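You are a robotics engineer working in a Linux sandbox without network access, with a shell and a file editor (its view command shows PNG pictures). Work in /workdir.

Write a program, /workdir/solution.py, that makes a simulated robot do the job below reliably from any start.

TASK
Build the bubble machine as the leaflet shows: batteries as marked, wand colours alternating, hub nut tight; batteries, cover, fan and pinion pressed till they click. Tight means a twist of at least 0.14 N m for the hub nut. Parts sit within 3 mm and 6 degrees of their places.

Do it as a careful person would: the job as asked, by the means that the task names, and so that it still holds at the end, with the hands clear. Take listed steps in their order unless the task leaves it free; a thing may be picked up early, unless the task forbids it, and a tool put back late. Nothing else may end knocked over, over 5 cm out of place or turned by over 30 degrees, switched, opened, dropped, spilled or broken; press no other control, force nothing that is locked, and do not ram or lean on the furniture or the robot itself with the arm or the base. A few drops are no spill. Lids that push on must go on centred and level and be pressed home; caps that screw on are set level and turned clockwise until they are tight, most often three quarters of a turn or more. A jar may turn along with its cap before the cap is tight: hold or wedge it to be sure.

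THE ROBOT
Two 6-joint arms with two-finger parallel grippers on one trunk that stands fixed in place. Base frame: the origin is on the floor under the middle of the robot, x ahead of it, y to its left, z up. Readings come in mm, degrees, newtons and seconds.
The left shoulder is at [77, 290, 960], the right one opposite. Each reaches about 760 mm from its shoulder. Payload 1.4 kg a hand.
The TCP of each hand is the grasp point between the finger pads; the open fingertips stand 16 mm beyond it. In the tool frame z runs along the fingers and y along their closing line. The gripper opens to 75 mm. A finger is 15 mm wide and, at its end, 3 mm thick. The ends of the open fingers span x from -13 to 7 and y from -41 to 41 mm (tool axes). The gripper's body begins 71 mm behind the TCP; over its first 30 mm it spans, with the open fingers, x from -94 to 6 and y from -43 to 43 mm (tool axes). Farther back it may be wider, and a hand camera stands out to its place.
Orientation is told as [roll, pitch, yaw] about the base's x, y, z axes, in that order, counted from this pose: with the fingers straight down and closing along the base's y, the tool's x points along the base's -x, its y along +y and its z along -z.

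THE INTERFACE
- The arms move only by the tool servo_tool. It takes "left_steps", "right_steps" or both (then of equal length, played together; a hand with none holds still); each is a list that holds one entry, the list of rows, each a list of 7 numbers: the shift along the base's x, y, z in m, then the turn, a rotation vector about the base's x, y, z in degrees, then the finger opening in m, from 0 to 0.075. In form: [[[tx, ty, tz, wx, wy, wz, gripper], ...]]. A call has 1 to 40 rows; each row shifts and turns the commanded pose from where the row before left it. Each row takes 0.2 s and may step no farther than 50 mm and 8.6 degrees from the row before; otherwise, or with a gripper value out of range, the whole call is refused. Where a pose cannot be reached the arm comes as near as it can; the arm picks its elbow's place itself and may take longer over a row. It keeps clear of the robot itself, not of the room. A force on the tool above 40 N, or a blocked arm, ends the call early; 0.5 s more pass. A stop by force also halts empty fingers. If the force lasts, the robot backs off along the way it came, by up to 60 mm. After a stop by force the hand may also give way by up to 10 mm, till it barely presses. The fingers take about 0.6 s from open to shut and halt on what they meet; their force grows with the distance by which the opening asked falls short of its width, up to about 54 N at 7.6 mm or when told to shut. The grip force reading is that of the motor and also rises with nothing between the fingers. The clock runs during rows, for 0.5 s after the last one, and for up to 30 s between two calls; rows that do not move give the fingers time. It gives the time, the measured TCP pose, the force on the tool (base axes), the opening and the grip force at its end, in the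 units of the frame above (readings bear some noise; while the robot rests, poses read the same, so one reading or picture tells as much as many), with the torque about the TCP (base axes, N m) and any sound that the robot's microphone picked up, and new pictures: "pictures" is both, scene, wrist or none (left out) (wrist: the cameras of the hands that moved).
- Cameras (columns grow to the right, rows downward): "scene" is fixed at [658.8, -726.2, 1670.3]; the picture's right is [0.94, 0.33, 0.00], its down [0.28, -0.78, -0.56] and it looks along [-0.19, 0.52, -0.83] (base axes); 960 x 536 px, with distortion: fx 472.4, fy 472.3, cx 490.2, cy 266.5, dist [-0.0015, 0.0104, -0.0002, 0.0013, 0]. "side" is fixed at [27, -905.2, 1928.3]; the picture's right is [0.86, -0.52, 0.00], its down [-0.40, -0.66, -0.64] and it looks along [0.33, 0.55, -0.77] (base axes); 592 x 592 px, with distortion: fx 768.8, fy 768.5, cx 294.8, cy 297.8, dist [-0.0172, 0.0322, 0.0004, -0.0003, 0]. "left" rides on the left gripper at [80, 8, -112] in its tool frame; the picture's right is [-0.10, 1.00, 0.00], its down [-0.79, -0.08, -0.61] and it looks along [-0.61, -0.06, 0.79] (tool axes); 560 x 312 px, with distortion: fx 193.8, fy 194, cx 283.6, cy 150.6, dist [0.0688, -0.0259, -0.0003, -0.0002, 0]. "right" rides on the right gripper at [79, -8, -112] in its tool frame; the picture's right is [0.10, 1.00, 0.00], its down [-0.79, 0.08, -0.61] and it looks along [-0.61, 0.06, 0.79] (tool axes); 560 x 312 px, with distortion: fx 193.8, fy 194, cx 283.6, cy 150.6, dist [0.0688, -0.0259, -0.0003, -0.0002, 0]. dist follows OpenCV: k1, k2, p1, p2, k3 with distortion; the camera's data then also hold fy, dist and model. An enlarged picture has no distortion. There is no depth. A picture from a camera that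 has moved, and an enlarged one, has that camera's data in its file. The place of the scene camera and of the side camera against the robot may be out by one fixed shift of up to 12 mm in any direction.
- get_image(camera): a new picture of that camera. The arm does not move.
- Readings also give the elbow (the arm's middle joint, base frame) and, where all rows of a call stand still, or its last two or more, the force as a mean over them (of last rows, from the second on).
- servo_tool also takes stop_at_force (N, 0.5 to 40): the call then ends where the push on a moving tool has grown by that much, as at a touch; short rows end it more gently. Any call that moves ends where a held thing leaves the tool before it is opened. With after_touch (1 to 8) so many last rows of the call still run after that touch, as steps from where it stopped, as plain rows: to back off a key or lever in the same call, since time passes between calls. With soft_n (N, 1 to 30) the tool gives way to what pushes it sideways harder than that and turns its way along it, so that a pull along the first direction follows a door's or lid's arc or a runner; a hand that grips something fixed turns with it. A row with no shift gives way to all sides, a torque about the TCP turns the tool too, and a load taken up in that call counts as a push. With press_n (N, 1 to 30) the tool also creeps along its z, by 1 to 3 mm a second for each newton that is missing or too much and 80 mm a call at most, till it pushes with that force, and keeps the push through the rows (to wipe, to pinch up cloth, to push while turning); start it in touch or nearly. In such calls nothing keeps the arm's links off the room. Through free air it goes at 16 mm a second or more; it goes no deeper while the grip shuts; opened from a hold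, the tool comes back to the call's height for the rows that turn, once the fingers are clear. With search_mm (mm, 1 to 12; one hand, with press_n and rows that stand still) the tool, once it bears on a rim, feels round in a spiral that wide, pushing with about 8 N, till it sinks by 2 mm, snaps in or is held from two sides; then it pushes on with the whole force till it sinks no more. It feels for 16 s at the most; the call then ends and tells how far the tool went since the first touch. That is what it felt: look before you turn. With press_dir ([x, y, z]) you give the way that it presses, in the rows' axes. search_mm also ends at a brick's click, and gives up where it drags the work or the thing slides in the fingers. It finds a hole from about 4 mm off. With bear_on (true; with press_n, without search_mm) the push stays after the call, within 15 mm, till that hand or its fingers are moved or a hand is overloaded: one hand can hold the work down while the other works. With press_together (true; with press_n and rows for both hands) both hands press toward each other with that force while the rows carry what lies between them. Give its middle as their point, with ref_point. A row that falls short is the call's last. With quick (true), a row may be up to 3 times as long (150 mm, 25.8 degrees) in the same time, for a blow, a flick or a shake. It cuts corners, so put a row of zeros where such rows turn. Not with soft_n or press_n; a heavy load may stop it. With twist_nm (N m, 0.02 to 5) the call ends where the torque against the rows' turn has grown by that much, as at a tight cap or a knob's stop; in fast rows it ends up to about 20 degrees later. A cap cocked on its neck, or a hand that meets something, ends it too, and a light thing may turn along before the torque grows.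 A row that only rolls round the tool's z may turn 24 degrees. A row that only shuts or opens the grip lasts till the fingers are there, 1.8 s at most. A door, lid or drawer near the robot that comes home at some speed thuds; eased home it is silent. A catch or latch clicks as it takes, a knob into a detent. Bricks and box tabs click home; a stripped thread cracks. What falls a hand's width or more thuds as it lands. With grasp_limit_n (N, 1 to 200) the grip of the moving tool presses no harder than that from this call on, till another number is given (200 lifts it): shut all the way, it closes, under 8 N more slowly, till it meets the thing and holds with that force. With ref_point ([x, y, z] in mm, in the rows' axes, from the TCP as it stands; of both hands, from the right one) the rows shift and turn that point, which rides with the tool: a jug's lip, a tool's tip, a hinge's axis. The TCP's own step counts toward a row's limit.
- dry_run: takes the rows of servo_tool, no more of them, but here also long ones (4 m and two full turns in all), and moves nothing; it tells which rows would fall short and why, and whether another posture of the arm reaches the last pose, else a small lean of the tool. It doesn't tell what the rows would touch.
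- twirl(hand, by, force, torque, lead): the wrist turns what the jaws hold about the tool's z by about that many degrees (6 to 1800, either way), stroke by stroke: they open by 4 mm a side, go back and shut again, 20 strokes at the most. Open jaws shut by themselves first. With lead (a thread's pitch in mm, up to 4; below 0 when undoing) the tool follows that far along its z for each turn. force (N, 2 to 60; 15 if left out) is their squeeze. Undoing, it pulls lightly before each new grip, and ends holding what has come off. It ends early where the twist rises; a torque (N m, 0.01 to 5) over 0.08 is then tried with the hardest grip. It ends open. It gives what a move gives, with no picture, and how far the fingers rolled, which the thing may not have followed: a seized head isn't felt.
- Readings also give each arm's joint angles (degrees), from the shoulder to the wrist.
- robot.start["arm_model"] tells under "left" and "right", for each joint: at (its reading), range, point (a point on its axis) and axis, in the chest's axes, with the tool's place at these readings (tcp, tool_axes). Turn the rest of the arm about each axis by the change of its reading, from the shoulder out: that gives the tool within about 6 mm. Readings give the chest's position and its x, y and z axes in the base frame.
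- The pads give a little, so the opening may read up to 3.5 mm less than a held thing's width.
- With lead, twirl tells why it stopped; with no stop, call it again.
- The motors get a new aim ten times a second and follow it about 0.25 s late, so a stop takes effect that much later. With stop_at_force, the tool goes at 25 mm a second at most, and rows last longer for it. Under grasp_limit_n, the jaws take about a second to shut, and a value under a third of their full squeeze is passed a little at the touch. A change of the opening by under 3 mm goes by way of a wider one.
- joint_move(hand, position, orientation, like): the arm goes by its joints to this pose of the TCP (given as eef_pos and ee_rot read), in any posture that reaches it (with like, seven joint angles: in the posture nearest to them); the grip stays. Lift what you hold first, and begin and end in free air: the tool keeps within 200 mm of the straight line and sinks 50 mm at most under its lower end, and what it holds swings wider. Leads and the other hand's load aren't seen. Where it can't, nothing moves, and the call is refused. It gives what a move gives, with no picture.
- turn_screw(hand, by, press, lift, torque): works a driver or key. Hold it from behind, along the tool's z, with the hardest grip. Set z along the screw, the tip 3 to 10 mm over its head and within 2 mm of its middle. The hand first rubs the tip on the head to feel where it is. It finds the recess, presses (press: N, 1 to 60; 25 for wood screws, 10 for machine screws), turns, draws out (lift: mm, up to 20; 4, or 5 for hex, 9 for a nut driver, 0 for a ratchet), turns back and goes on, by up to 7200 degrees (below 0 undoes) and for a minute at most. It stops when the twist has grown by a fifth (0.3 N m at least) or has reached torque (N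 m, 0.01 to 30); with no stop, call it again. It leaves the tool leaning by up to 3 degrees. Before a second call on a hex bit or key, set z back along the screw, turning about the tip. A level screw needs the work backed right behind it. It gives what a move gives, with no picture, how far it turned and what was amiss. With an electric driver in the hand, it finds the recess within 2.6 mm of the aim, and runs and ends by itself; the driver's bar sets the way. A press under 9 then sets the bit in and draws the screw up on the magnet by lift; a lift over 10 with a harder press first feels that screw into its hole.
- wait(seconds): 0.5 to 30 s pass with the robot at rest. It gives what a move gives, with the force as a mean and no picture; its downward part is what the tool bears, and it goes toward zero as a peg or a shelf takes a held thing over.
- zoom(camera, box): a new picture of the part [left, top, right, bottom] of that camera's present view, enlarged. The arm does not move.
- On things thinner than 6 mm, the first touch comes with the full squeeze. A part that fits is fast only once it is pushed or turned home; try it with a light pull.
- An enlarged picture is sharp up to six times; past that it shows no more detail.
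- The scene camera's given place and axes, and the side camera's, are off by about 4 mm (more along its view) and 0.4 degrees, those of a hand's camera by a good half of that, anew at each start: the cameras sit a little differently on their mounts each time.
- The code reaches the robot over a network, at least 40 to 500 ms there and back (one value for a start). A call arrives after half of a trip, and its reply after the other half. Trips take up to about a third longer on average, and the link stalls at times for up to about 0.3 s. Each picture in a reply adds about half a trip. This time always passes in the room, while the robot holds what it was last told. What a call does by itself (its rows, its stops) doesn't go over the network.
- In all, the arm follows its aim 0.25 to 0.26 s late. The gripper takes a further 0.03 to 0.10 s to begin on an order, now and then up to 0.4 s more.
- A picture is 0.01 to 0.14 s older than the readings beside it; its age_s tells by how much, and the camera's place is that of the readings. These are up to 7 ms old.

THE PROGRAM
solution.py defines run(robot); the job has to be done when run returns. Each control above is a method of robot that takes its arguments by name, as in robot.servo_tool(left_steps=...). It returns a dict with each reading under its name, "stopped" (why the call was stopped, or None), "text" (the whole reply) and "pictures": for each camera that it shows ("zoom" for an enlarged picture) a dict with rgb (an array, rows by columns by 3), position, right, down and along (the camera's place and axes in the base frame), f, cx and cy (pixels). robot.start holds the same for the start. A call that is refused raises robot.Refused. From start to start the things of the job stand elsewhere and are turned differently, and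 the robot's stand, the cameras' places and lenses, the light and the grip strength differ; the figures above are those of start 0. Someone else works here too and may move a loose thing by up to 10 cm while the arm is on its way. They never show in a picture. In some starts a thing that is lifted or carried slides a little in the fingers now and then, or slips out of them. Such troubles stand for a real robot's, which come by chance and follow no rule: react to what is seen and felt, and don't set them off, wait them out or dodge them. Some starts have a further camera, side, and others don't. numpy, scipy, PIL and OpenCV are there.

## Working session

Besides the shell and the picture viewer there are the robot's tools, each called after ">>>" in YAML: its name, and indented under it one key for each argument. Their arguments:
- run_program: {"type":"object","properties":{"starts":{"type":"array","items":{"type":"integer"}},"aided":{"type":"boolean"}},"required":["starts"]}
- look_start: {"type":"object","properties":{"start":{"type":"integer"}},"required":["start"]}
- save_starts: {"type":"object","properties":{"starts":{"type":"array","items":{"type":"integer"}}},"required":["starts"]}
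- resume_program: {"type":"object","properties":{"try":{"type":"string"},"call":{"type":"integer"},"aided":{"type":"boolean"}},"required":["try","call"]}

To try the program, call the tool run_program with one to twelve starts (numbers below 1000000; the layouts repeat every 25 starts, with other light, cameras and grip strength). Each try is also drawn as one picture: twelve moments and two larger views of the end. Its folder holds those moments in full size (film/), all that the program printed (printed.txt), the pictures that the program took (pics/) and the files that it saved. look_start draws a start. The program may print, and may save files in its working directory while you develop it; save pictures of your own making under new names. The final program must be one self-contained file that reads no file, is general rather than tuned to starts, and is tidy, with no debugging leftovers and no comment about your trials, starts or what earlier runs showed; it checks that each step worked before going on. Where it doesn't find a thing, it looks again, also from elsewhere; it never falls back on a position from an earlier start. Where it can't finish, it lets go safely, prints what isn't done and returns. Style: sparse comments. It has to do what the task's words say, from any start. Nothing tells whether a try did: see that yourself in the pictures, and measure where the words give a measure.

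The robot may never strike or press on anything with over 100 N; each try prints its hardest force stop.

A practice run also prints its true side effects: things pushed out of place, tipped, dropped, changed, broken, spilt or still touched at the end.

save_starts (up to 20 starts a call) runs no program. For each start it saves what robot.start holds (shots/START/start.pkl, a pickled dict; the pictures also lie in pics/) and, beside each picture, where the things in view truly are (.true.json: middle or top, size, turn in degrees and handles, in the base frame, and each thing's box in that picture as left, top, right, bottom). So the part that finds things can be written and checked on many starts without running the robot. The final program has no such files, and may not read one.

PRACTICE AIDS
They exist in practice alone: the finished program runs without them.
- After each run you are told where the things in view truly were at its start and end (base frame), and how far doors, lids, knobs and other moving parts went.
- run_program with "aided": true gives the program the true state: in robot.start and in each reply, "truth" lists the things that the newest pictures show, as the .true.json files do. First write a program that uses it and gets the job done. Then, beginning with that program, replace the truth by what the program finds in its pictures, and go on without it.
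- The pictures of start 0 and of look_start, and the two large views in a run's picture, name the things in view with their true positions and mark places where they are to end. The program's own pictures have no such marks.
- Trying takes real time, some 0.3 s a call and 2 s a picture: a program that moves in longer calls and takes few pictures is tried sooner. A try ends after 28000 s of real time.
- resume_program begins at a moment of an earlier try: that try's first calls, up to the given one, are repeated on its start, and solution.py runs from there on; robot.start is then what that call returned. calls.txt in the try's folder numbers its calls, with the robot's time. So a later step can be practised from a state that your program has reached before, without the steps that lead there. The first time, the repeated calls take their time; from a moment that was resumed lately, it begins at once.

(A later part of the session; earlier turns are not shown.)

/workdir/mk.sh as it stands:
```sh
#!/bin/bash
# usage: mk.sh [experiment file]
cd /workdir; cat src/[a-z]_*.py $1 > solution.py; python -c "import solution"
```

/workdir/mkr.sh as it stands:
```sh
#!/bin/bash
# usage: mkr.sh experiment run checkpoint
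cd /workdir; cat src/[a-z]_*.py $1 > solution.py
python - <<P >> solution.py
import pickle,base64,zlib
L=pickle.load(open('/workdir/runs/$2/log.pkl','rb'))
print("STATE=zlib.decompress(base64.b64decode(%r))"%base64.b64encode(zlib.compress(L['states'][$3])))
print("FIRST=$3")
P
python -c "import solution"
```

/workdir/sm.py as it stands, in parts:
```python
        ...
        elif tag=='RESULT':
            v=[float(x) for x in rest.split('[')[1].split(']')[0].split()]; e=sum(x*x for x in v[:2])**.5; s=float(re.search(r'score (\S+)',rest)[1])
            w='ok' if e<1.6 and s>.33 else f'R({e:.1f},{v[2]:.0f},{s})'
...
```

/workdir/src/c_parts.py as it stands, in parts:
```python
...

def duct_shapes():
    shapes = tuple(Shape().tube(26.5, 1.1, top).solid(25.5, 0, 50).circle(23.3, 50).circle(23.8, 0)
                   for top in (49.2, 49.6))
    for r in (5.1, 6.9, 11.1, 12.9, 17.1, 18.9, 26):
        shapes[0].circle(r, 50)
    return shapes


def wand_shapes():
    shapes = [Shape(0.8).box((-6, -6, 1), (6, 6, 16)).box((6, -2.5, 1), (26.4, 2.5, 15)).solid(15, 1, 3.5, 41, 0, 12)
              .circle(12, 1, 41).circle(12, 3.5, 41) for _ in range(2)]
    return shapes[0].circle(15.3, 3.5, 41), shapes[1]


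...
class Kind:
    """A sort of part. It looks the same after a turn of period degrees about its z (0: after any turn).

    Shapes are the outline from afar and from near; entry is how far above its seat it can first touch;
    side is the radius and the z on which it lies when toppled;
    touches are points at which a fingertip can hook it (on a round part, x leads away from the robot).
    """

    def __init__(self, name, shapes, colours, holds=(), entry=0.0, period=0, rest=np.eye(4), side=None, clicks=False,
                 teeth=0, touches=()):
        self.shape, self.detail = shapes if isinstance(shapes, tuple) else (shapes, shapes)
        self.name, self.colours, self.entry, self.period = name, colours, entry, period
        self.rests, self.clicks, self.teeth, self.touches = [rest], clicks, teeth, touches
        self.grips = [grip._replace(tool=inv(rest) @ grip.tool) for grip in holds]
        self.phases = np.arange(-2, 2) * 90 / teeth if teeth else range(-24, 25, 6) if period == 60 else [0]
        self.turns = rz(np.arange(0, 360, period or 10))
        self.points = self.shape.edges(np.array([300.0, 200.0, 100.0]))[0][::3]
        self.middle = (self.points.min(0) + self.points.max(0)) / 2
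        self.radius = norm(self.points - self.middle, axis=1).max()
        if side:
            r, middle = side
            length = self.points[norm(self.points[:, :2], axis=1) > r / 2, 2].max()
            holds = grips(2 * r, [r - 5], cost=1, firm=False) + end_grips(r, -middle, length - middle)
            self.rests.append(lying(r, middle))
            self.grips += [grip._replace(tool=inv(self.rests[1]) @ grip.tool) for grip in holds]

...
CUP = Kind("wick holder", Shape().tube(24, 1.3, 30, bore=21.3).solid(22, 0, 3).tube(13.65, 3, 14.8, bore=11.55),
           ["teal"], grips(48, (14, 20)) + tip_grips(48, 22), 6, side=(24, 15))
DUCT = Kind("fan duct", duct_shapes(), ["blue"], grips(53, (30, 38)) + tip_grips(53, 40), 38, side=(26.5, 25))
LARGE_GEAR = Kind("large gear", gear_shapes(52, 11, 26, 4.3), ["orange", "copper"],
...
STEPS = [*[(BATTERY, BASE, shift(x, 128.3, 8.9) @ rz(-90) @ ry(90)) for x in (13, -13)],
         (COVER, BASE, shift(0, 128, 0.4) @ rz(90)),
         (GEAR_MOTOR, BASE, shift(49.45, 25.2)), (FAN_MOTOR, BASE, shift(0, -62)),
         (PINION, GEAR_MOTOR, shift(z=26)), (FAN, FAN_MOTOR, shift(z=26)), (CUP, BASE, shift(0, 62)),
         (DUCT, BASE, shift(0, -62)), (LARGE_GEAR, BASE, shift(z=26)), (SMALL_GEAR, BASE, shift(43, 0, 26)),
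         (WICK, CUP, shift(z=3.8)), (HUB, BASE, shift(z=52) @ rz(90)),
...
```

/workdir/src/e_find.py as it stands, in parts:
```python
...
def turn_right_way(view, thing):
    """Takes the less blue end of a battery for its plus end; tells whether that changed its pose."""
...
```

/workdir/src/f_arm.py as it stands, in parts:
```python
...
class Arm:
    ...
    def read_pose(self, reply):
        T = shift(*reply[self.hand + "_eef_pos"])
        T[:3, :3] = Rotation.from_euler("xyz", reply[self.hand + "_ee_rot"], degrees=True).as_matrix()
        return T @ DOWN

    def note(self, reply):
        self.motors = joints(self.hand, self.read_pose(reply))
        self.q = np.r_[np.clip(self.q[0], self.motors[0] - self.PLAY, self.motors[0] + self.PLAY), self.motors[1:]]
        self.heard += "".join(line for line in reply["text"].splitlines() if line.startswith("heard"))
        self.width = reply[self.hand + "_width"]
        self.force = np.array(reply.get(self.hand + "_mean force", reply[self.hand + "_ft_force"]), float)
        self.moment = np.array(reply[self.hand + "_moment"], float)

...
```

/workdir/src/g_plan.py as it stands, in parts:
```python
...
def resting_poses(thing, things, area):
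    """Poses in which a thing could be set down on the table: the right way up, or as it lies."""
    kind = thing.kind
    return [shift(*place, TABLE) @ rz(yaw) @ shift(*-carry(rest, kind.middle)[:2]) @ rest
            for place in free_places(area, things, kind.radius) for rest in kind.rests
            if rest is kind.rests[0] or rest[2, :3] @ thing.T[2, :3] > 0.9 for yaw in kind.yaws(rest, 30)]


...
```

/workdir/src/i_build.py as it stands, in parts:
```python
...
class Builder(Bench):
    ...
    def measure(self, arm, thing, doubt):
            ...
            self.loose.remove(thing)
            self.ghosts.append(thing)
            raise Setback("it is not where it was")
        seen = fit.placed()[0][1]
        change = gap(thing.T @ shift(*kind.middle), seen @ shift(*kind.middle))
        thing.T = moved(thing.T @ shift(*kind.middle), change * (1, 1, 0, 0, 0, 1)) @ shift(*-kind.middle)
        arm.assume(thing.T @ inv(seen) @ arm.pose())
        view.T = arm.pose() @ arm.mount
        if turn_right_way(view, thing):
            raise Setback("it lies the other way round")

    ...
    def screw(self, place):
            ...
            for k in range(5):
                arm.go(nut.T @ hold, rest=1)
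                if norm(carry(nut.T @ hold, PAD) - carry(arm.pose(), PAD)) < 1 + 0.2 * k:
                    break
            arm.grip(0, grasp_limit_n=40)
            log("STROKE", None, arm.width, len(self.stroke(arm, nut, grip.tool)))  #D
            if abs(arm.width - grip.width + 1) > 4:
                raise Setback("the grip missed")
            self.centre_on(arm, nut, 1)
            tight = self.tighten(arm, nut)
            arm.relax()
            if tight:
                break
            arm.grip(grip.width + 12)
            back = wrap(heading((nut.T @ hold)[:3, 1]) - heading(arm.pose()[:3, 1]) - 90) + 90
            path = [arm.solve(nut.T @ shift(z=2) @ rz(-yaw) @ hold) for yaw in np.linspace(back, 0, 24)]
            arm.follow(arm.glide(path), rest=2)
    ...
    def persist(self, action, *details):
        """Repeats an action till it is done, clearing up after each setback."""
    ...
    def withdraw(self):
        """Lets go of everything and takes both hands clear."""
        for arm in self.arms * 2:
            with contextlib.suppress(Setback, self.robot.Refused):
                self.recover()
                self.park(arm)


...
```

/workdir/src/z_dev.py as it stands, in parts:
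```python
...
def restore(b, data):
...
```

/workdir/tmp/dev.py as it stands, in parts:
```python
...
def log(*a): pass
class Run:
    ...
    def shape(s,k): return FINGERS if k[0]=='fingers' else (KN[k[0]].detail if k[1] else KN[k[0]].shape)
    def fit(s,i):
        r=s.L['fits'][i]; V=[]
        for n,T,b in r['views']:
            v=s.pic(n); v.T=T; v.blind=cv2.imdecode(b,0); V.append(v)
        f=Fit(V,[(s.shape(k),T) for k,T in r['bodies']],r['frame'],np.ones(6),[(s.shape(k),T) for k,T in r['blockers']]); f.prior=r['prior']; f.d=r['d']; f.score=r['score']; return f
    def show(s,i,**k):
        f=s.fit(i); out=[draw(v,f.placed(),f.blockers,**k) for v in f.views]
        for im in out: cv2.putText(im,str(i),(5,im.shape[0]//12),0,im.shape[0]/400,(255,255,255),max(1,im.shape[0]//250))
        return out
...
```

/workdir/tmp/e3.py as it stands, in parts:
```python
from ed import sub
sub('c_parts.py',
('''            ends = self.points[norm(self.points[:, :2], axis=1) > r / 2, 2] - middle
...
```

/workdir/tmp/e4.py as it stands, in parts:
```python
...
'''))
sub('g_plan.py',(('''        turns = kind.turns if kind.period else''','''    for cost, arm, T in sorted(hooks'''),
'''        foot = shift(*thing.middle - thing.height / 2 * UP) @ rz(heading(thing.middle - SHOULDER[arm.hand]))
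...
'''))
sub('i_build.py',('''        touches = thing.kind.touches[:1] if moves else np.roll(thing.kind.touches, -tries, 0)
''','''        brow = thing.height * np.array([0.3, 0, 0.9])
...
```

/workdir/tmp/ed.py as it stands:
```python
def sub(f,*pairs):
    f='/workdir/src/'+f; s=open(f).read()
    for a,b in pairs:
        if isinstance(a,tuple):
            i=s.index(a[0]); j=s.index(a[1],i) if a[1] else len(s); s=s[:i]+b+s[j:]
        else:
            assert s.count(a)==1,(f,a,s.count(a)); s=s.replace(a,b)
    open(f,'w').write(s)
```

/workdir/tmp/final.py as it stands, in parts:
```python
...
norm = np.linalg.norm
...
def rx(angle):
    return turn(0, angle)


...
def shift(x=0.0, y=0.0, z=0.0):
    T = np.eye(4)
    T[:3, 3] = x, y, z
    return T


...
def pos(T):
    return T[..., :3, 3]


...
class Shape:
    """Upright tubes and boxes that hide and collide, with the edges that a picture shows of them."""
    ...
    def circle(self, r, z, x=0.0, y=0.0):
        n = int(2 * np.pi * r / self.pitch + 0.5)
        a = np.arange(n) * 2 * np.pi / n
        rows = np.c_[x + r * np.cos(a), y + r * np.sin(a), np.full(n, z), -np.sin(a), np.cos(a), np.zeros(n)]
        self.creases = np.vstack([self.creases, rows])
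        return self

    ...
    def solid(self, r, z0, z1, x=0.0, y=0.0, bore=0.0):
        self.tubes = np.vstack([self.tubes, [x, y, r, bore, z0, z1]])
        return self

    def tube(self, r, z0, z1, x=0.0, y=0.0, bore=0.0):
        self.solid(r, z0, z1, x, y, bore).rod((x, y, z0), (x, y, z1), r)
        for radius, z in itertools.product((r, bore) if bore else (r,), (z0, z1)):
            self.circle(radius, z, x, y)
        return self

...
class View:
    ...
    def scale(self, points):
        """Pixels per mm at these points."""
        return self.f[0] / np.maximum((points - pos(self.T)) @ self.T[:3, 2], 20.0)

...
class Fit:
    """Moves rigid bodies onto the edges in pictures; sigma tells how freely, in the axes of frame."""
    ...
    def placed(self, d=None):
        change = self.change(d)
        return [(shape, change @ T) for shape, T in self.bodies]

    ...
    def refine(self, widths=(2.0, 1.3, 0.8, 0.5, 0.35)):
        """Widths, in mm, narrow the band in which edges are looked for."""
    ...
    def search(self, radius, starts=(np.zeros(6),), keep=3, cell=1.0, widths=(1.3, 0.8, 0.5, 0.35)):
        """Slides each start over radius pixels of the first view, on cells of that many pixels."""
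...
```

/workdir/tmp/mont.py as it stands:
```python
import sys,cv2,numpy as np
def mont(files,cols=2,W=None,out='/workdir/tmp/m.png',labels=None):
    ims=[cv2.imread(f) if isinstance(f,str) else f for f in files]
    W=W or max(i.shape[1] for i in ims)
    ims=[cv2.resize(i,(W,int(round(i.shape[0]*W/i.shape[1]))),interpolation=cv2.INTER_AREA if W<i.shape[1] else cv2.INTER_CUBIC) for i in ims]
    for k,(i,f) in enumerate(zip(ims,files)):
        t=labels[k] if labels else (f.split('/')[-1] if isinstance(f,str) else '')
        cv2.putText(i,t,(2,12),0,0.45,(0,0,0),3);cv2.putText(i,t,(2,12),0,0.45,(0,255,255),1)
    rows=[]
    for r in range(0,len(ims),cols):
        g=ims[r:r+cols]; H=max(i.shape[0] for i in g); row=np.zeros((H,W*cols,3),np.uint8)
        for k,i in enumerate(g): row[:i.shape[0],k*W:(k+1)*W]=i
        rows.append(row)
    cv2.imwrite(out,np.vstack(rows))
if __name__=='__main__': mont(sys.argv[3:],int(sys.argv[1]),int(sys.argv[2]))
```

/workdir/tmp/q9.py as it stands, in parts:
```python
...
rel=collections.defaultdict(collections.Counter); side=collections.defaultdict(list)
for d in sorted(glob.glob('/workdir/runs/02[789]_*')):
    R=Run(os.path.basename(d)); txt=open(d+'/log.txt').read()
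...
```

View /workdir/tmp/m.png

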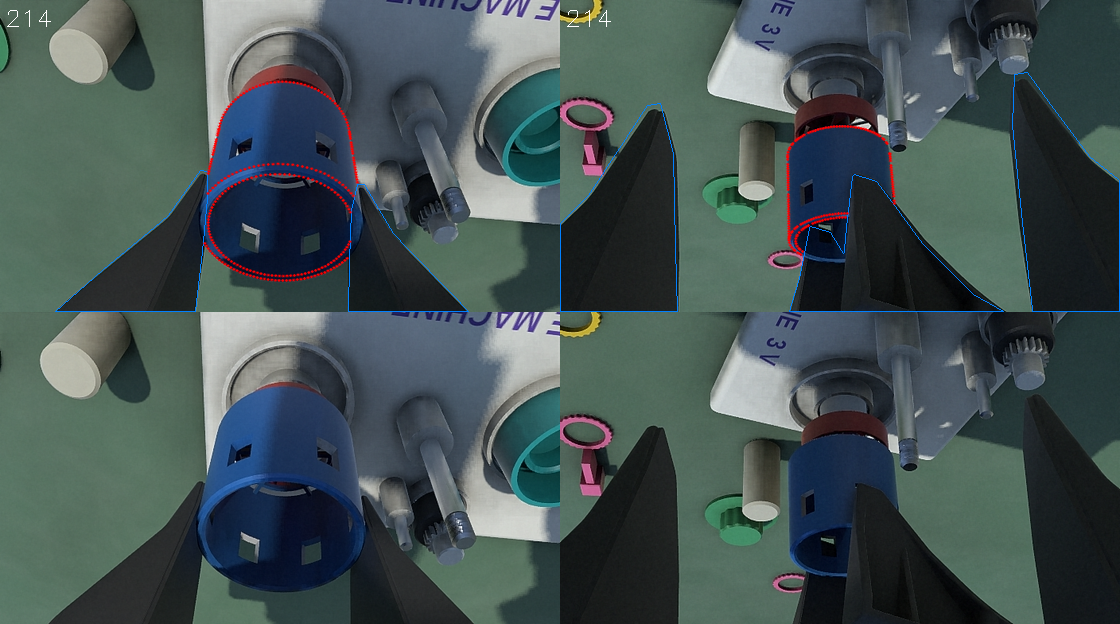

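```bash
cd /workdir && sed -n '1,24p;52,200p' src/e_find.py; sed -n '343,375p' runs/032_start104/log.txt | grep -v "pick miss\|lower" | sed 's/ sd\[.*//' | cut -c1-130; cd tmp;  python - <<'E'
from dev import *
R=Run('032_start104')
ids=[i for i,r in enumerate(R.L['fits']) if r['tag']=='measure' and 368<r['n']<412]
mont([R.show(i,k=1)[0] for i in ids[:1]+ids[3:5]+[183]])
E
```

```text
# ---------------------------------------------------------------- finding parts

# Blueness and greenness, as logarithms of ratios of the colour channels.
COLOURS = {"table": (0.15, 0.17), "plain": (0.05, -0.01), "yellow": (-1.05, 0.4), "orange": (-1.2, 0.02),
           "copper": (-0.7, 0.11), "red": (-1.0, -0.38), "pink": (-0.25, -0.35), "purple": (0.42, -0.4),
           "navy": (0.9, -0.14), "blue": (1.1, 0.08), "teal": (1.0, 0.46), "green": (0.27, 0.52)}


def colour_shares(rgb):
    """For each named colour, how likely each pixel is to show it."""
    r, g, b = cv2.split(np.log(cv2.GaussianBlur(rgb.astype(np.float32), (0, 0), 0.7) + 12))
    blueness, greenness = b - r, g - (r + b) / 2
    shares = {}
    for name, centre in COLOURS.items():
        spread = np.diag([0.15, 0.04]) ** 2 + (name != "table") * 0.07 * np.outer(centre, centre)
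        (uu, uv), (_, vv) = inv(spread).tolist()
        u, v = blueness - centre[0], greenness - centre[1]
        miss = uu * u * u + 2 * uv * u * v + vv * v * v
        shares[name] = (1 + miss / 10) ** -6 / float(np.sqrt(np.linalg.det(spread)))
    total = sum(shares.values())
    return {name: share / total for name, share in shares.items()}


def silhouette(view, thing, grow=0.0):
    """The pixels, as indices into the picture, that a thing covers."""
    box = view.project(carry(thing.T, thing.kind.points))
    pad = (grow + 6) * view.scale(thing.middle) + 2
    low = np.clip(box.min(0) - pad, 0, view.size).astype(int)
    high = np.clip(box.max(0) + pad, 0, view.size).astype(int)
    mask = np.zeros(view.blind.shape, bool)
    if (high > low).all():
        rows, columns = np.mgrid[low[1]:high[1], low[0]:high[0]]
        back = inv(thing.T)
        behind = carry(back, view.on_plane(np.c_[columns.ravel(), rows.ravel()], TABLE - 30))
        mask[rows, columns] = thing.kind.shape.hides(behind, carry(back, pos(view.T)), grow).reshape(rows.shape)
    return mask


def hidden(points, eye, things):
    """Which of these points the things hide from an eye."""
    centre = points.mean(0)
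    way, spread = eye - centre, norm(points - centre, axis=1).max()
    found = np.zeros(len(points), bool)
    for thing in things:
        off = thing.middle - centre
        if norm(off - way * np.clip(off @ way / (way @ way), 0, 1)) < thing.kind.radius + spread:
            found |= thing.kind.shape.hides(carry(inv(thing.T), points), carry(inv(thing.T), eye))
    return found


def in_view(view, thing, others):
    """The share of a thing that a view shows."""
    points, eye = carry(thing.T, thing.kind.points[::3]), pos(view.T)
    seen = view.shows(view.project(points)) & ((points - eye) @ view.T[:3, 2] > 25)
    return (seen & ~hidden(points, eye, [other for other in others if other is not thing])).mean()


def likeness(view, shares, free, thing):
    """How well a thing's silhouette is filled with its colours and set off from what lies round it."""
    blur = 1 / view.scale(thing.middle)
    inside = silhouette(view, thing) & free
    around = silhouette(view, thing, 5 + 2 * blur) & ~silhouette(view, thing, 2 + blur) & free
    if inside.sum() < 12 or around.sum() < 12:
        return 0.0
    filled = sum(shares[name][inside] for name in thing.kind.colours).mean()
    spilt = sum(shares[name][around] for name in {"plain", *thing.kind.colours}).mean()
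    return float(np.sqrt(filled) * (1 - spilt) ** 2)


def turn_right_way(view, thing):
    """Takes the less blue end of a battery for its plus end; tells whether that changed its pose."""
    if thing.kind is BATTERY:
        facing = 7 * unit(carry(inv(thing.T), pos(view.T)) * (1, 1, 0))
        ends = view.project(carry(thing.T, facing + [(0, 0, 17), (0, 0, -17)]))
        plus, minus = (np.log(cv2.getRectSubPix(view.rgb, (7, 7), tuple(end)).mean((0, 1)) + 12) for end in ends)
        if plus[2] - plus[0] > minus[2] - minus[0] + 0.1 and view.shows(ends).all():
            thing.T = thing.T @ rx(180)
            return True
    return False


def spot(view, kinds, known=(), toppled=False):
    """The things of these kinds that lie on the table in a view."""
    shares = colour_shares(view.rgb)
    free = view.blind == 0
    for thing in known:
        free &= ~silhouette(view, thing, 3.0)
    found = []
    for kind in kinds:
        mask = ((sum(shares[name] for name in kind.colours) > 0.4) & free).astype(np.uint8)
        mask = cv2.morphologyEx(mask, cv2.MORPH_CLOSE, np.ones((3, 3)))
        _, _, stats, centres = cv2.connectedComponentsWithStats(mask)
        for area, centre in zip(stats[1:, 4], centres[1:]):
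            for rest in kind.rests if toppled else kind.rests[:1]:
                middle = carry(rest, kind.middle)
                at = view.on_plane(centre, TABLE + middle[2])[0]
                size = kind.radius * view.scale(at)
                if not (120 < at[0] < 900 and abs(at[1]) < 850 and max(0.2 * size ** 2, 12) < area < 5 * size ** 2):
                    continue
                yaws = kind.yaws(rest, 12)
                sigma = [25, 25, view.doubt, 0.3, 0.3, 1e3 if len(yaws) > 1 else 0]
                cell = max(1.0, size / 22)
                fit = Fit([view], [(kind.shape, shift(*(at - middle)) @ rest)], shift(*at), sigma,
                          [thing.body for thing in known])
                fit.search(0.6 * size, spins(yaws), min(len(yaws), 2 if rest is kind.rests[0] else 6), cell,
                           (0.06 * kind.radius, 1.2, 0.6))
                thing = Thing(kind, fit.placed()[0][1], fit.score * (1 if rest is kind.rests[0] else 0.85))
                turn_right_way(view, thing)
                thing.score *= likeness(view, shares, free, thing) * in_view(view, thing, ()) ** 3
                found.append(thing)
    return distinct(thing for thing in found if thing.score > 0.1)


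def fresh_edges(view, things):
    """A view's edges without those of known things."""
    tensor = view.tensor().copy()
    points = outline(view, [thing.body for thing in things], spacing=1.5)[0]
    for pixel, scale in zip(view.project(points).round().astype(int).tolist(), view.scale(points)):
        cv2.circle(tensor, pixel, int(0.6 * scale + 1.5), (0, 0, 0), -1)
    return tensor


def rummage(views, kind, point, things):
    """The likeliest places of a part that has fallen onto other things near a point, where it may lie askew."""
    tensors = [fresh_edges(view, things) for view in views]
    shares = [sum(colour_shares(view.rgb)[name] for name in kind.colours) for view in views]
    tilts = [np.eye(4), *rx([-22, 22]), *ry([-22, 22])]
    poses = [tilt @ rz(yaw) @ rest for rest in kind.rests for yaw in kind.yaws(rest, 20) for tilt in tilts]
    found = []
    for view, tensor, share in zip(views, tensors, shares):
        scale = view.scale(point)
        tensor = tensor * (cv2.dilate(share, np.ones((int(3 * scale) + 3,) * 2)) > 0.4)[..., None]
        guesses = [Fit([view], [(kind.shape, shift(*point - carry(T, kind.middle)) @ T)], shift(*point),
                       [200, 200, 8, 6, 6, 6], tensors=[tensor]) for T in poses]
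        for guess in guesses:
            guess.search(110 * scale, keep=2, cell=1.5 * scale, widths=(2, 1))
        for guess in sorted(guesses, key=lambda fit: -fit.score)[:8]:
            thing = Thing(kind, guess.placed()[0][1])
            steps = np.outer(range(-120, 80, 2), unit(thing.middle - pos(view.T)))
            free = np.array([clearance(carry(thing.T, kind.points) + step, things).min() > 0 for step in steps])
            for step in steps[1:][free[:-1] & ~free[1:]]:
                fit = Fit(views, [(kind.shape, shift(*step) @ thing.T)], shift(*thing.middle + step),
                          [10, 10, 10, 15, 15, 15], [each.body for each in things], tensors)
                fit.refine((4, 3, 2, 1.3, 0.8, 0.5))
                found.append(Thing(kind, fit.placed()[0][1], fit.score * min(fit.count / 100, 1)))
    resting = [thing for thing in found if abs(clearance(carry(thing.T, kind.points), things).min()) < 3]
    log("rummage", None, [(round(t.score, 2), t.middle.round(), t.T[:3, 2].round(1)) for t in distinct(resting)[:3]])  #D
    return distinct(resting)


def distinct(things):
    kept = []
    for thing in sorted(things, key=lambda thing: -thing.score):
        if all(norm((thing.middle - other.middle)[:2]) > 0.5 * (thing.kind.radius + other.kind.radius)
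               for other in kept):
            kept.append(thing)
    return kept
[368 536s] SETBACK it slipped out of the fingers
[371 538s] base  #187 score 0.58 n1940 d[ 0.    0.19  0.    0.   -0.   -0.05]
[373 541s] locate right 4 #188 score 0.47 n985 d[-0.23 -0.34 -0.35  0.34 -0.08 -0.01]
[376 549s] base  #189 score 0.59 n1941 d[-0.01  0.18  0.   -0.   -0.   -0.05]
[378 549s] PLAN fan duct [('left', 53, np.float64(15.8), array([-62.,  35., 130.,  11.,  37., -95.]), array([-53.,  29., 136., -38
[381 562s] locate left 4 #190 score 0.67 n555 d[ 0.74  0.17  0.84  0.5  -0.19 -0.29]
[382 562s] measure fan duct #191 score 0.63 n266 d[-0.46  0.17  1.05  0.16 -0.34  0.26]
[384 564s] measure fan duct #192 score 0.55 n269 d[-0.7  -0.07 -0.05  0.13 -0.28 -0.  ]
[386 566s] measure fan duct #193 score 0.62 n271 d[-0.17 -0.17 -0.56  0.07 -0.16 -0.08]
[389 568s] measure fan duct #194 score 0.63 n270 d[-0.35 -0.14 -0.31  0.04 -0.08  0.02]
[390 570s] gripped 51.50 53 [-0.33  0.52  0.56]
[392 579s] locate left 4 #195 score 0.50 n401 d[ 2.7   2.25 -2.09 -0.6   0.7  -0.24]
[393 579s] slid?  #196 score 0.55 n227 d[-0.44 -0.08  0.71 -0.82  0.19  1.09]
[393 579s] in hand fan duct #197 score 0.55 n227 d[-0.4  -0.06  0.65 -0.84  0.18  1.12]
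[401 589s] PLAN fan duct [('right', 53, np.float64(6.1), array([ 46.,  28., 115.,  23.,   4.,  21.]), array([  1.,  33., 101.,  30
[404 605s] locate right 4 #198 score 0.46 n965 d[ 2.04  3.   -0.96  0.64  0.29 -0.79]
[405 605s] measure fan duct #199 score 0.82 n348 d[ 0.31 -0.25  0.69  0.06 -0.25 -0.  ]
[407 608s] measure fan duct #200 score 0.79 n352 d[ 0.01 -0.3  -0.21  0.07 -0.01 -0.  ]
[409 609s] measure fan duct #201 score 0.74 n353 d[ 0.37 -0.52 -0.03 -0.08 -0.09 -0.  ]
```

View /workdir/tmp/m.png

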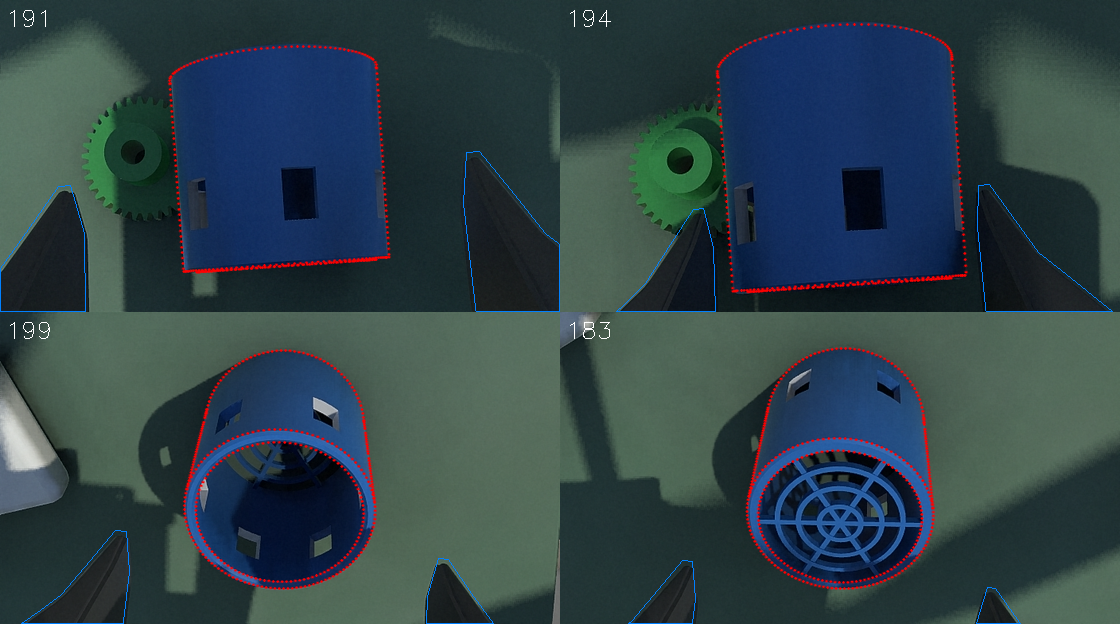

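```bash
cd /workdir/tmp; cat > q10.py <<'E'
from dev import *
g=Shape()
for r in (11.1, 12.9, 17.1, 18.9): g.circle(r,50)
C={'fan duct':g,'wick holder':Shape().circle(21.3,30)}
fake=Shape().circle(17,30)
out=collections.defaultdict(list)
for d in sorted(glob.glob('/workdir/runs/02[3-9]_*')+glob.glob('/workdir/runs/032_*')):
    try: R=Run(os.path.basename(d))
    except Exception: continue
    for i,r in enumerate(R.L['fits']):
        n=r['bodies'][0][0][0] if r['bodies'] else None
        if r['tag']=='measure' and n in C and r['score']>0.3:
            f=R.fit(i); T=f.placed()[0][1]
            if T[2,2]<0.9: continue
            c=Fit(f.views,[(C[n],T)],T,[0.5,0.5,0.5,0,0,0]).refine((0.8,0.5))
            bad=n=='fan duct' and d.endswith('104') and r['n']>400
            out[n+' inverted'*bad].append((c.score,c.score/f.score,c.count,d[-12:],i))
for k,v in out.items():
    a=np.array([x[:3] for x in v]); print(k,len(v)); print(np.percentile(a,[0,1,5,50,95,100],axis=0).T); print([(round(x[0],2),)+x[3:] for x in sorted(v)[:5]])
E
time python q10.py
```

```text
wick holder 280
[[ 0.66  0.68  0.73  0.84  0.89  0.9 ]
 [ 1.04  1.05  1.08  1.17  1.31  1.56]
 [80.   96.   97.   98.   98.   98.  ]]
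[(np.float64(0.66), '/029_start65', 165), (np.float64(0.68), '/029_start65', 166), (np.float64(0.68), '/024_start38', 163), (np.float64(0.68), '032_start107', 172), (np.float64(0.71), '032_start107', 171)]
fan duct 324
[[  0.38   0.5    0.57   0.73   0.79   0.91]
 [  0.57   0.82   0.9    1.03   1.14   1.72]
 [237.   237.   240.   267.   275.   275.  ]]
[(np.float64(0.38), '/028_start22', 186), (np.float64(0.44), '/027_start62', 189), (np.float64(0.48), '/029_start47', 187), (np.float64(0.49), '032_start108', 194), (np.float64(0.52), '/028_start22', 184)]
fan duct inverted 43
[[  0.09   0.09   0.09   0.11   0.13   0.14]
 [  0.12   0.12   0.13   0.15   0.17   0.17]
 [275.   275.   275.   275.   275.   275.  ]]
[(np.float64(0.09), '032_start104', 341), (np.float64(0.09), '032_start104', 386), (np.float64(0.09), '032_start104', 202), (np.float64(0.1), '032_start104', 521), (np.float64(0.1), '032_start104', 296)]
real	0m24.861s
user	0m23.816s
sys	0m0.458s
```

```bash
cd /workdir/tmp && cat > e5.py <<'E'
from ed import sub
sub('c_parts.py',
('''    side is the radius and the z on which it lies when toppled;
''','''    side is the radius and the z on which it lies when toppled; crown is what tells its top from a like bottom;
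'''),
('teeth=0, touches=()):','teeth=0, touches=(), crown=None):'),
('''self.rests, self.clicks, self.teeth, self.touches = [rest], clicks, teeth, touches''','''self.rests, self.clicks, self.teeth, self.touches, self.crown = [rest], clicks, teeth, touches, crown'''),
('6, side=(24, 15))','6, side=(24, 15), crown=Shape().circle(21.3, 30))'),
('38, side=(26.5, 25))','38, side=(26.5, 25),\n            crown=grille(Shape(), (11.1, 12.9, 17.1, 18.9)))'),
(('def duct_shapes','def wand_shapes'),'''def grille(shape, radii):
    for r in radii:
        shape.circle(r, 50)
    return shape


def duct_shapes():
    far, near = (Shape().tube(26.5, 1.1, top).solid(25.5, 0, 50).circle(23.3, 50).circle(23.8, 0)
                 for top in (49.2, 49.6))
    return grille(far, (5.1, 6.9, 11.1, 12.9, 17.1, 18.9, 26)), near


'''))
sub('e_find.py',('''def spot(view''','''def turn_over(view, thing, score):
    """Tells from a close view, where its outline has this score, whether a thing stands on its other end."""
    if not thing.kind.crown or abs(thing.T[2, 2]) < 0.9:
        return False
    over = thing.T @ shift(z=thing.kind.points[:, 2].max()) @ rx(180)
    up = max(thing.T, over, key=lambda T: T[2, 2])
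    fit = Fit([view], [(thing.kind.crown, up)], up, [0.5, 0.5, 0.5, 0, 0, 0]).refine((0.8, 0.5))
    if fit.count > 50 and (fit.score > 0.42 * score) == (up is over):
        thing.T = over
    return thing.T is over


def spot(view'''))
sub('g_plan.py',('''the right way up, or as it lies."""''','''upright or, if it has toppled, on its side."""'''),
('rest[2, :3] @ thing.T[2, :3] > 0.9','thing.T[2, 2] < 0.5'))
sub('i_build.py',('if turn_right_way(view, thing):','if turn_right_way(view, thing) or turn_over(view, thing, fit.score):'))
E
python e5.py; cd ..; cat > exp/e13.py <<'E'
def experiment(robot):
    b=Builder(robot); restore(b,STATE)
    for a in b.arms:
        a.command=a.read_pose(robot.start); a.note(robot.start); a.opening=75.0; a.adrift=True; a.nudge=np.eye(4)
    b.loose=[t for t in b.loose if t.kind is not DUCT]
    b.persist(b.fit_part,*STEPS[8]); print('ok')
    b.withdraw()
E
./mkr.sh exp/e13.py 032_start104 330
```

```text
(no output)
```

>>> resume_program:
  try: "032_start104"
  call: 419

```text
start 104: the program ran to its end; ended at 751 s after 82 calls; force stops 0; side effects: none; picture: runs/033_start104/film.png
truly, at the start (base frame, mm): fan motor middle [451.0, -7.0, 757.0], turned 13.0 degrees; gear motor middle [618.0, -240.0, 758.0], turned -118.0 degrees; fan duct middle [465.0, 283.0, 765.0], turned -96.0 degrees; small gear middle [338.0, 142.0, 749.0], turned 97.0 degrees; large gear middle [493.0, 203.0, 753.0], turned -74.0 degrees; wick holder middle [539.0, -465.0, 755.0], turned -4.0 degrees; foam wick middle [444.0, -377.0, 763.0], turned 148.0 degrees; wand hub middle [652.0, -579.0, 745.0], turned -61.0 degrees; yellow bubble wand middle [304.0, -213.0, 748.0], turned 62.0 degrees; pink bubble wand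 middle [540.0, -536.0, 748.0], turned -150.0 degrees; yellow bubble wand middle [304.0, -304.0, 748.0], turned 12.0 degrees; pink bubble wand middle [341.0, -647.0, 748.0], turned -64.0 degrees; yellow bubble wand middle [375.0, -541.0, 748.0], turned -90.0 degrees; pink bubble wand middle [346.0, -411.0, 748.0], turned 106.0 degrees; battery middle [325.0, 77.0, 747.0], turned -85.0 degrees; battery middle [347.0, -55.0, 747.0], turned -102.0 degrees
truly, at the end (base frame, mm): fan motor middle [460.0, -292.0, 776.0], turned -26.0 degrees; gear motor middle [510.0, -205.0, 777.0], turned -68.0 degrees; fan duct middle [459.0, -292.0, 784.0], turned 34.0 degrees; small gear middle [338.0, 142.0, 749.0], turned 97.0 degrees; large gear middle [493.0, 203.0, 753.0], turned -74.0 degrees; wick holder middle [459.0, -168.0, 774.0], turned 17.0 degrees; foam wick middle [444.0, -377.0, 763.0], turned 148.0 degrees; wand hub middle [652.0, -579.0, 745.0], turned -61.0 degrees; yellow bubble wand middle [304.0, -213.0, 748.0], turned 62.0 degrees; pink bubble wand middle [540.0, -536.0, 748.0], turned -150.0 degrees; yellow bubble wand middle [304.0, -304.0, 748.0], turned 12.0 degrees; pink bubble wand middle [341.0, -647.0, 748.0], turned -64.0 degrees; yellow bubble wand middle [375.0, -541.0, 748.0], turned -90.0 degrees; pink bubble wand middle [346.0, -411.0, 748.0], turned 106.0 degrees; battery cover middle [460.0, -102.0, 770.0], turned 90.0 degrees; fan middle [460.0, -292.0, 792.0], turned 101.0 degrees
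ok
calls 412 sim 751 wall 205 cpu 13
```

```bash
cd /workdir && grep "PLAN\|SETBACK\|RESULT" runs/033_start104/log.txt | sed 's/array([^)]*)//g' | cut -c1-200; grep -n "SETBACK the grip missed" -B12 -A6 runs/032_start106/log.txt | sed 's/ sd\[.*//' | cut -c1-140 | tail -22; grep "RESULT battery" -B9 runs/032_start111/log.txt | grep "snap\|RESULT\|press" | sed 's/ sd\[.*//' | cut -c1-140; for d in runs/032_*; do echo -n "$(grep -c snap $d/log.txt)/$(grep -c -i crack $d/log.txt) "; done; ./mk.sh; python mkfinal.py; cp -r src tmp/src_bak9
```

```text
[338 630s] PLAN fan duct [('right', 53, np.float64(6.1), , )]
[341 639s] SETBACK it lies the other way round
[342 639s] PLAN fan duct [('right', 53.0, np.float64(16.3), , ), ('right', 53, np.float64(32.2), , )]
[366 673s] PLAN fan duct [('right', 53, np.float64(16.0), , )]
[409 732s] RESULT fan duct [ 0.07 -0.08  0.12 -0.42 -0.13  2.59] #35 score 0.63 n373 d[ 0.07 -0.08  0.   -0.   -0.    2.59] sd[0.05 0.05 0.   0.   0.   1.88]
1121-[1101 1899s] creep 0.97 2 0.03 29.00
1122-[1106 1912s] locate right 2 #609 score 0.64 n190 d[ 0.19 -0.12 -1.57  0.11  0.15 -0.  ]
1123-[1112 1920s] STROKE 29.00 31
1124-[1113 1920s] locate right 1 #610 score 0.24 n189 d[-0.24 -5.26 -0.17  0.7   0.1  -0.  ]
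1125-[1113 1920s] locate right 9 #611 score 0.53 n156 d[ -2.66 -19.71  -0.55  -2.87  -0.38   0.  ]
1126-[1114 1925s] SAID stopped in row 19 (right hand): the torque grew by the amount asked; the commanded pose is now the measured one
1127-[1116 1928s] creep 58.33 1 0.01 28.80
1128-[1117 1929s] creep 58.33 2 0.07 28.80
1129-[1119 1935s] creep 3.69 1 0.03 28.80
1130-[1120 1936s] creep 3.69 2 0.02 28.80
1131-[1125 1949s] locate right 2 #612 score 0.44 n191 d[ 0.6  -0.95 -0.5   0.99  0.02 -0.01]
1132-[1131 1958s] STROKE 0.00 32
1133:[1131 1958s] SETBACK the grip missed
1134-[1134 1961s] base  #613 score 0.78 n154 d[ 1.07 -1.39  0.   -0.   -0.    0.53]
1135-[1137 1965s] base  #614 score 0.20 n705 d[ 8.08 11.22  6.2   1.68  1.03 -1.58]
1136-[1137 1965s] base  #615 score 0.21 n794 d[-17.09   7.42   2.6   -0.81   0.4   45.18]
1137-[1138 1965s] base  #616 score 0.69 n167 d[ 0.81 -1.36  0.    0.   -0.    0.58]
1138-[1139 1965s] locate right 4 #617 score 0.32 n153 d[ 3.15  4.45  4.9   1.07  0.66 -0.  ]
1139-[1139 1965s] locate right 9 #618 score 0.47 n137 d[ 4.37 17.62  2.72  2.01  0.68 -0.27]
[72 130s] press 3 [-3.16  0.7   3.55 -0.06  0.58 -0.3 ] [ 1.25 -0.45  2.64]
[73 132s] press 6 [-1.88  0.98  1.3   0.01  0.19 -0.17] [-0.55  0.3   5.23]
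[74 133s] SAID heard: snap
[74 133s] press 10 [-2.09  1.08 -3.47  0.13  0.36 -0.14] [-0.41  0.2   8.69]
[79 137s] RESULT battery [ 0.12  0.11 -0.41  0.33  0.27 -0.  ] #36 score 0.70 n255 d[ 0.12  0.11 -0.    0.    0.   -0.  ]
[109 184s] press 3 [-0.57 -0.2   2.21 -0.    0.02 -0.13] [ 0.9  -0.2   4.13]
[110 185s] press 6 [-0.9   0.23  0.72 -0.    0.01 -0.01] [ 0.68 -0.78  7.73]
[111 187s] SAID heard: snap
[111 187s] press 10 [-1.69  0.56 -3.74 -0.    0.21 -0.26] [-0.42 -0.29  8.06]
[116 190s] RESULT battery [ 0.43  0.13 -0.51  0.87 -1.03 -0.12] #53 score 0.60 n241 d[ 0.43  0.13 -0.    0.   -0.   -0.12]
5/0 5/0 5/0 5/0 5/0 5/0 5/0 5/0 5/0 5/0 5/0 5/0 2227 lines; over 130: []
suspicious: []
```

```bash
cd /workdir/tmp; python - <<'E'
from dev import *
R=Run('032_start106')
mont([R.show(i,k=1)[0] for i in (609,610,611,612,617,618)])
for n,name,a,r in R.L['calls']:
    if 1104<n<1133 and name=='servo_tool': print(n,r['right_eef_pos'],r['right_ee_rot'],r['right_width'],r['right_ft_force'],r['right_joint angles'][3])
E
```

```text
1105 [607.5, -85.3, 859.5] [-4.9, -60.1, 86.8] 42.0 [-2.7, -0.5, -0.1] 53.6
1107 [607.1, -85.3, 857.0] [-4.1, -60.4, 85.8] 42.0 [2.3, -0.2, 0.0] 54.3
1108 [607.2, -85.3, 856.6] [-4.5, -60.5, 85.8] 42.0 [4.2, 0.5, 0.6] 55.2
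1109 [607.2, -85.4, 856.4] [-4.4, -60.5, 85.8] 42.0 [2.9, 0.2, -1.1] 55.2
1110 [607.2, -85.5, 856.4] [-4.4, -60.5, 85.8] 42.0 [2.7, -0.2, -0.4] 55.3
1111 [607.2, -85.5, 856.5] [-4.4, -60.5, 85.7] 42.0 [2.7, 0.2, 0.3] 55.3
1112 [608.8, -86.6, 857.4] [-5.0, -60.3, 86.1] 29.0 [3.0, 1.0, -0.9] 55.1
1114 [601.5, -79.8, 861.8] [0.7, -62.8, 15.2] 28.8 [-2.6, -1.0, 2.1] 100.4
1115 [602.9, -82.4, 859.8] [-0.1, -62.6, 15.6] 28.8 [-10.0, -1.1, 6.9] 100.2
1116 [602.2, -82.0, 857.8] [0.0, -63.0, 15.9] 28.8 [-8.3, 0.2, 12.6] 101.0
1117 [602.1, -81.8, 857.7] [0.0, -63.0, 15.8] 28.8 [-7.5, 0.3, 11.8] 101.0
1118 [602.4, -73.2, 856.8] [4.2, -63.2, -42.3] 28.8 [-4.3, 2.1, 6.9] 55.7
1119 [602.3, -73.6, 855.1] [4.4, -64.0, -41.2] 28.8 [-6.5, 6.8, 13.7] 60.1
1120 [602.5, -73.6, 855.4] [4.6, -63.4, -42.4] 28.8 [-7.2, 3.2, 8.9] 57.1
1121 [602.4, -71.8, 859.8] [5.5, -63.9, -43.2] 28.8 [2.0, 2.7, 3.2] 57.4
1122 [602.3, -71.7, 859.4] [5.4, -63.9, -43.0] 41.9 [0.6, 0.5, -0.2] 57.4
1123 [606.6, -108.2, 856.2] [-5.6, -57.6, 86.1] 41.9 [-2.9, -0.6, 0.2] 55.6
1124 [606.7, -108.3, 856.4] [-5.7, -57.6, 86.1] 41.9 [-2.7, -0.5, -0.1] 55.6
1126 [605.8, -108.9, 845.1] [-4.0, -58.4, 84.3] 41.9 [1.6, -0.2, 0.7] 57.1
1127 [605.6, -105.1, 859.1] [-6.0, -58.6, 86.9] 41.9 [-1.2, -0.3, -0.9] 56.0
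1128 [607.4, -103.1, 861.0] [-6.7, -58.7, 87.8] 41.9 [-3.3, -0.2, 1.2] 55.3
1129 [605.4, -106.8, 855.7] [-5.8, -58.7, 86.3] 41.9 [3.0, 0.0, 0.1] 57.3
1130 [604.0, -103.7, 856.9] [-4.6, -58.7, 85.5] 41.9 [-2.5, 0.5, 0.2] 56.5
1131 [606.5, -106.3, 857.6] [-4.7, -58.7, 85.5] 0.0 [0.2, -1.2, 0.9] 55.2
1132 [606.6, -107.4, 857.8] [-4.7, -58.7, 85.4] 0.0 [-0.7, -0.3, 0.0] 55.3
```

View /workdir/tmp/m.png

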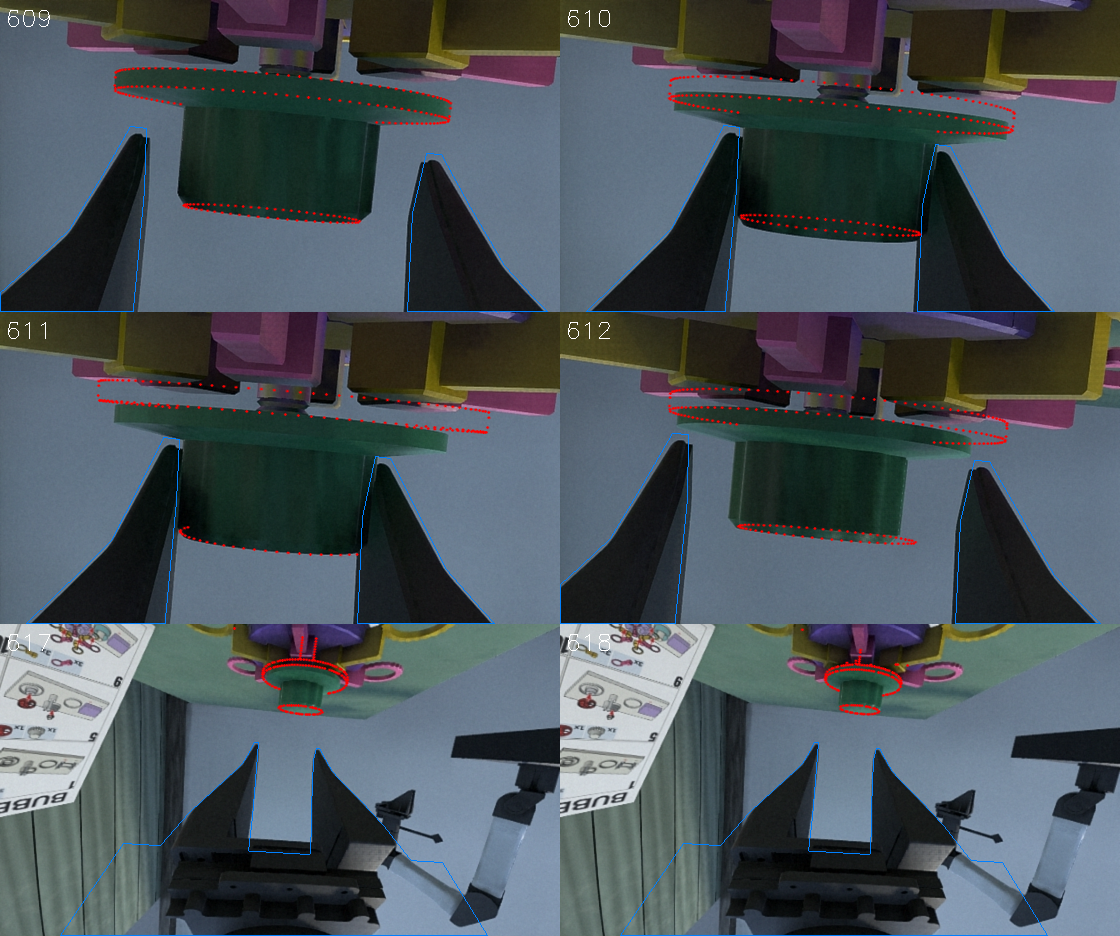

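```bash
cd /workdir/tmp; python - <<'E'
from dev import *
import re
n=0; D=[]
for d in sorted(glob.glob('/workdir/runs/02[789]_*')+glob.glob('/workdir/runs/032_*')):
    L=open(d+'/log.txt').read().split('\n'); R=None
    for a,b,c in zip(L,L[1:],L[2:]):
        if 'STROKE' in a and 'locate' in b:
            n+=1; i=int(re.search(r'#(\d+)',b)[1]); sc=float(re.search(r'score (\S+)',b)[1])
            if sc<0.45 or n%12==0:
                R=R or Run(os.path.basename(d)); f=R.fit(i); scale=f.views[0].scale(pos(f.bodies[0][1]))
                g=Fit(f.views,f.bodies,f.frame,np.repeat((1.5,.3),3),f.blockers); g.search(2.5*1.5*scale,[np.zeros(6)],2,max(scale/1.5,1),(.5,1.2,.8,.5,.35))
                D.append((sc,g.score,norm(f.d[:3]-g.d[:3])))
                if ' 9 #' in c: print(d[-12:],i,sc,f.d[:3].round(1),'| wide',re.search(r'score.*?\]',c)[0][:44],'| new',round(g.score,2),g.d[:3].round(1))
print(n,len(D),np.percentile(D,[0,10,50,90,100],axis=0).T)
E
```

```text
/029_start81 598 0.38 [ 0.8 -3.7  1.1] | wide score 0.70 n192 d[ 0.14  0.38  1.33  0.02 -0 | new 0.7 [0.1 0.4 1.3]
/029_start81 609 0.3 [ 0.3 -8.   0.6] | wide score 0.68 n191 d[ 0.25 -0.26  1.5   0.22 -0 | new 0.68 [ 0.2 -0.2  1.5]
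032_start106 610 0.24 [-0.2 -5.3 -0.2] | wide score 0.53 n156 d[ -2.66 -19.71  -0.55  -2.8 | new 0.61 [-0.  -0.3  1.4]
032_start106 624 0.3 [ 0.1 -3.6  0.1] | wide score 0.61 n181 d[ 0.3  -0.14  1.92  0.37 -0 | new 0.63 [ 0.3 -0.2  1.9]
588 54 [[0.24 0.57 0.7  0.75 0.78]
 [0.59 0.64 0.7  0.75 0.78]
 [0.   0.01 0.02 0.94 7.81]]
```

```bash
cd /workdir && sed -i 's/self.centre_on(arm, nut, 1)$/self.centre_on(arm, nut, 1.5)/' src/i_build.py && grep -n "centre_on" src/i_build.py && ./mk.sh && rm -rf tmp/src_bak9 && cp -r src tmp/src_bak9
```

```text
379:    def centre_on(self, arm, nut, doubt):
395:        self.centre_on(arm, nut, 4)
398:            self.centre_on(arm, nut, 2)
407:            self.centre_on(arm, nut, 1.5)
```

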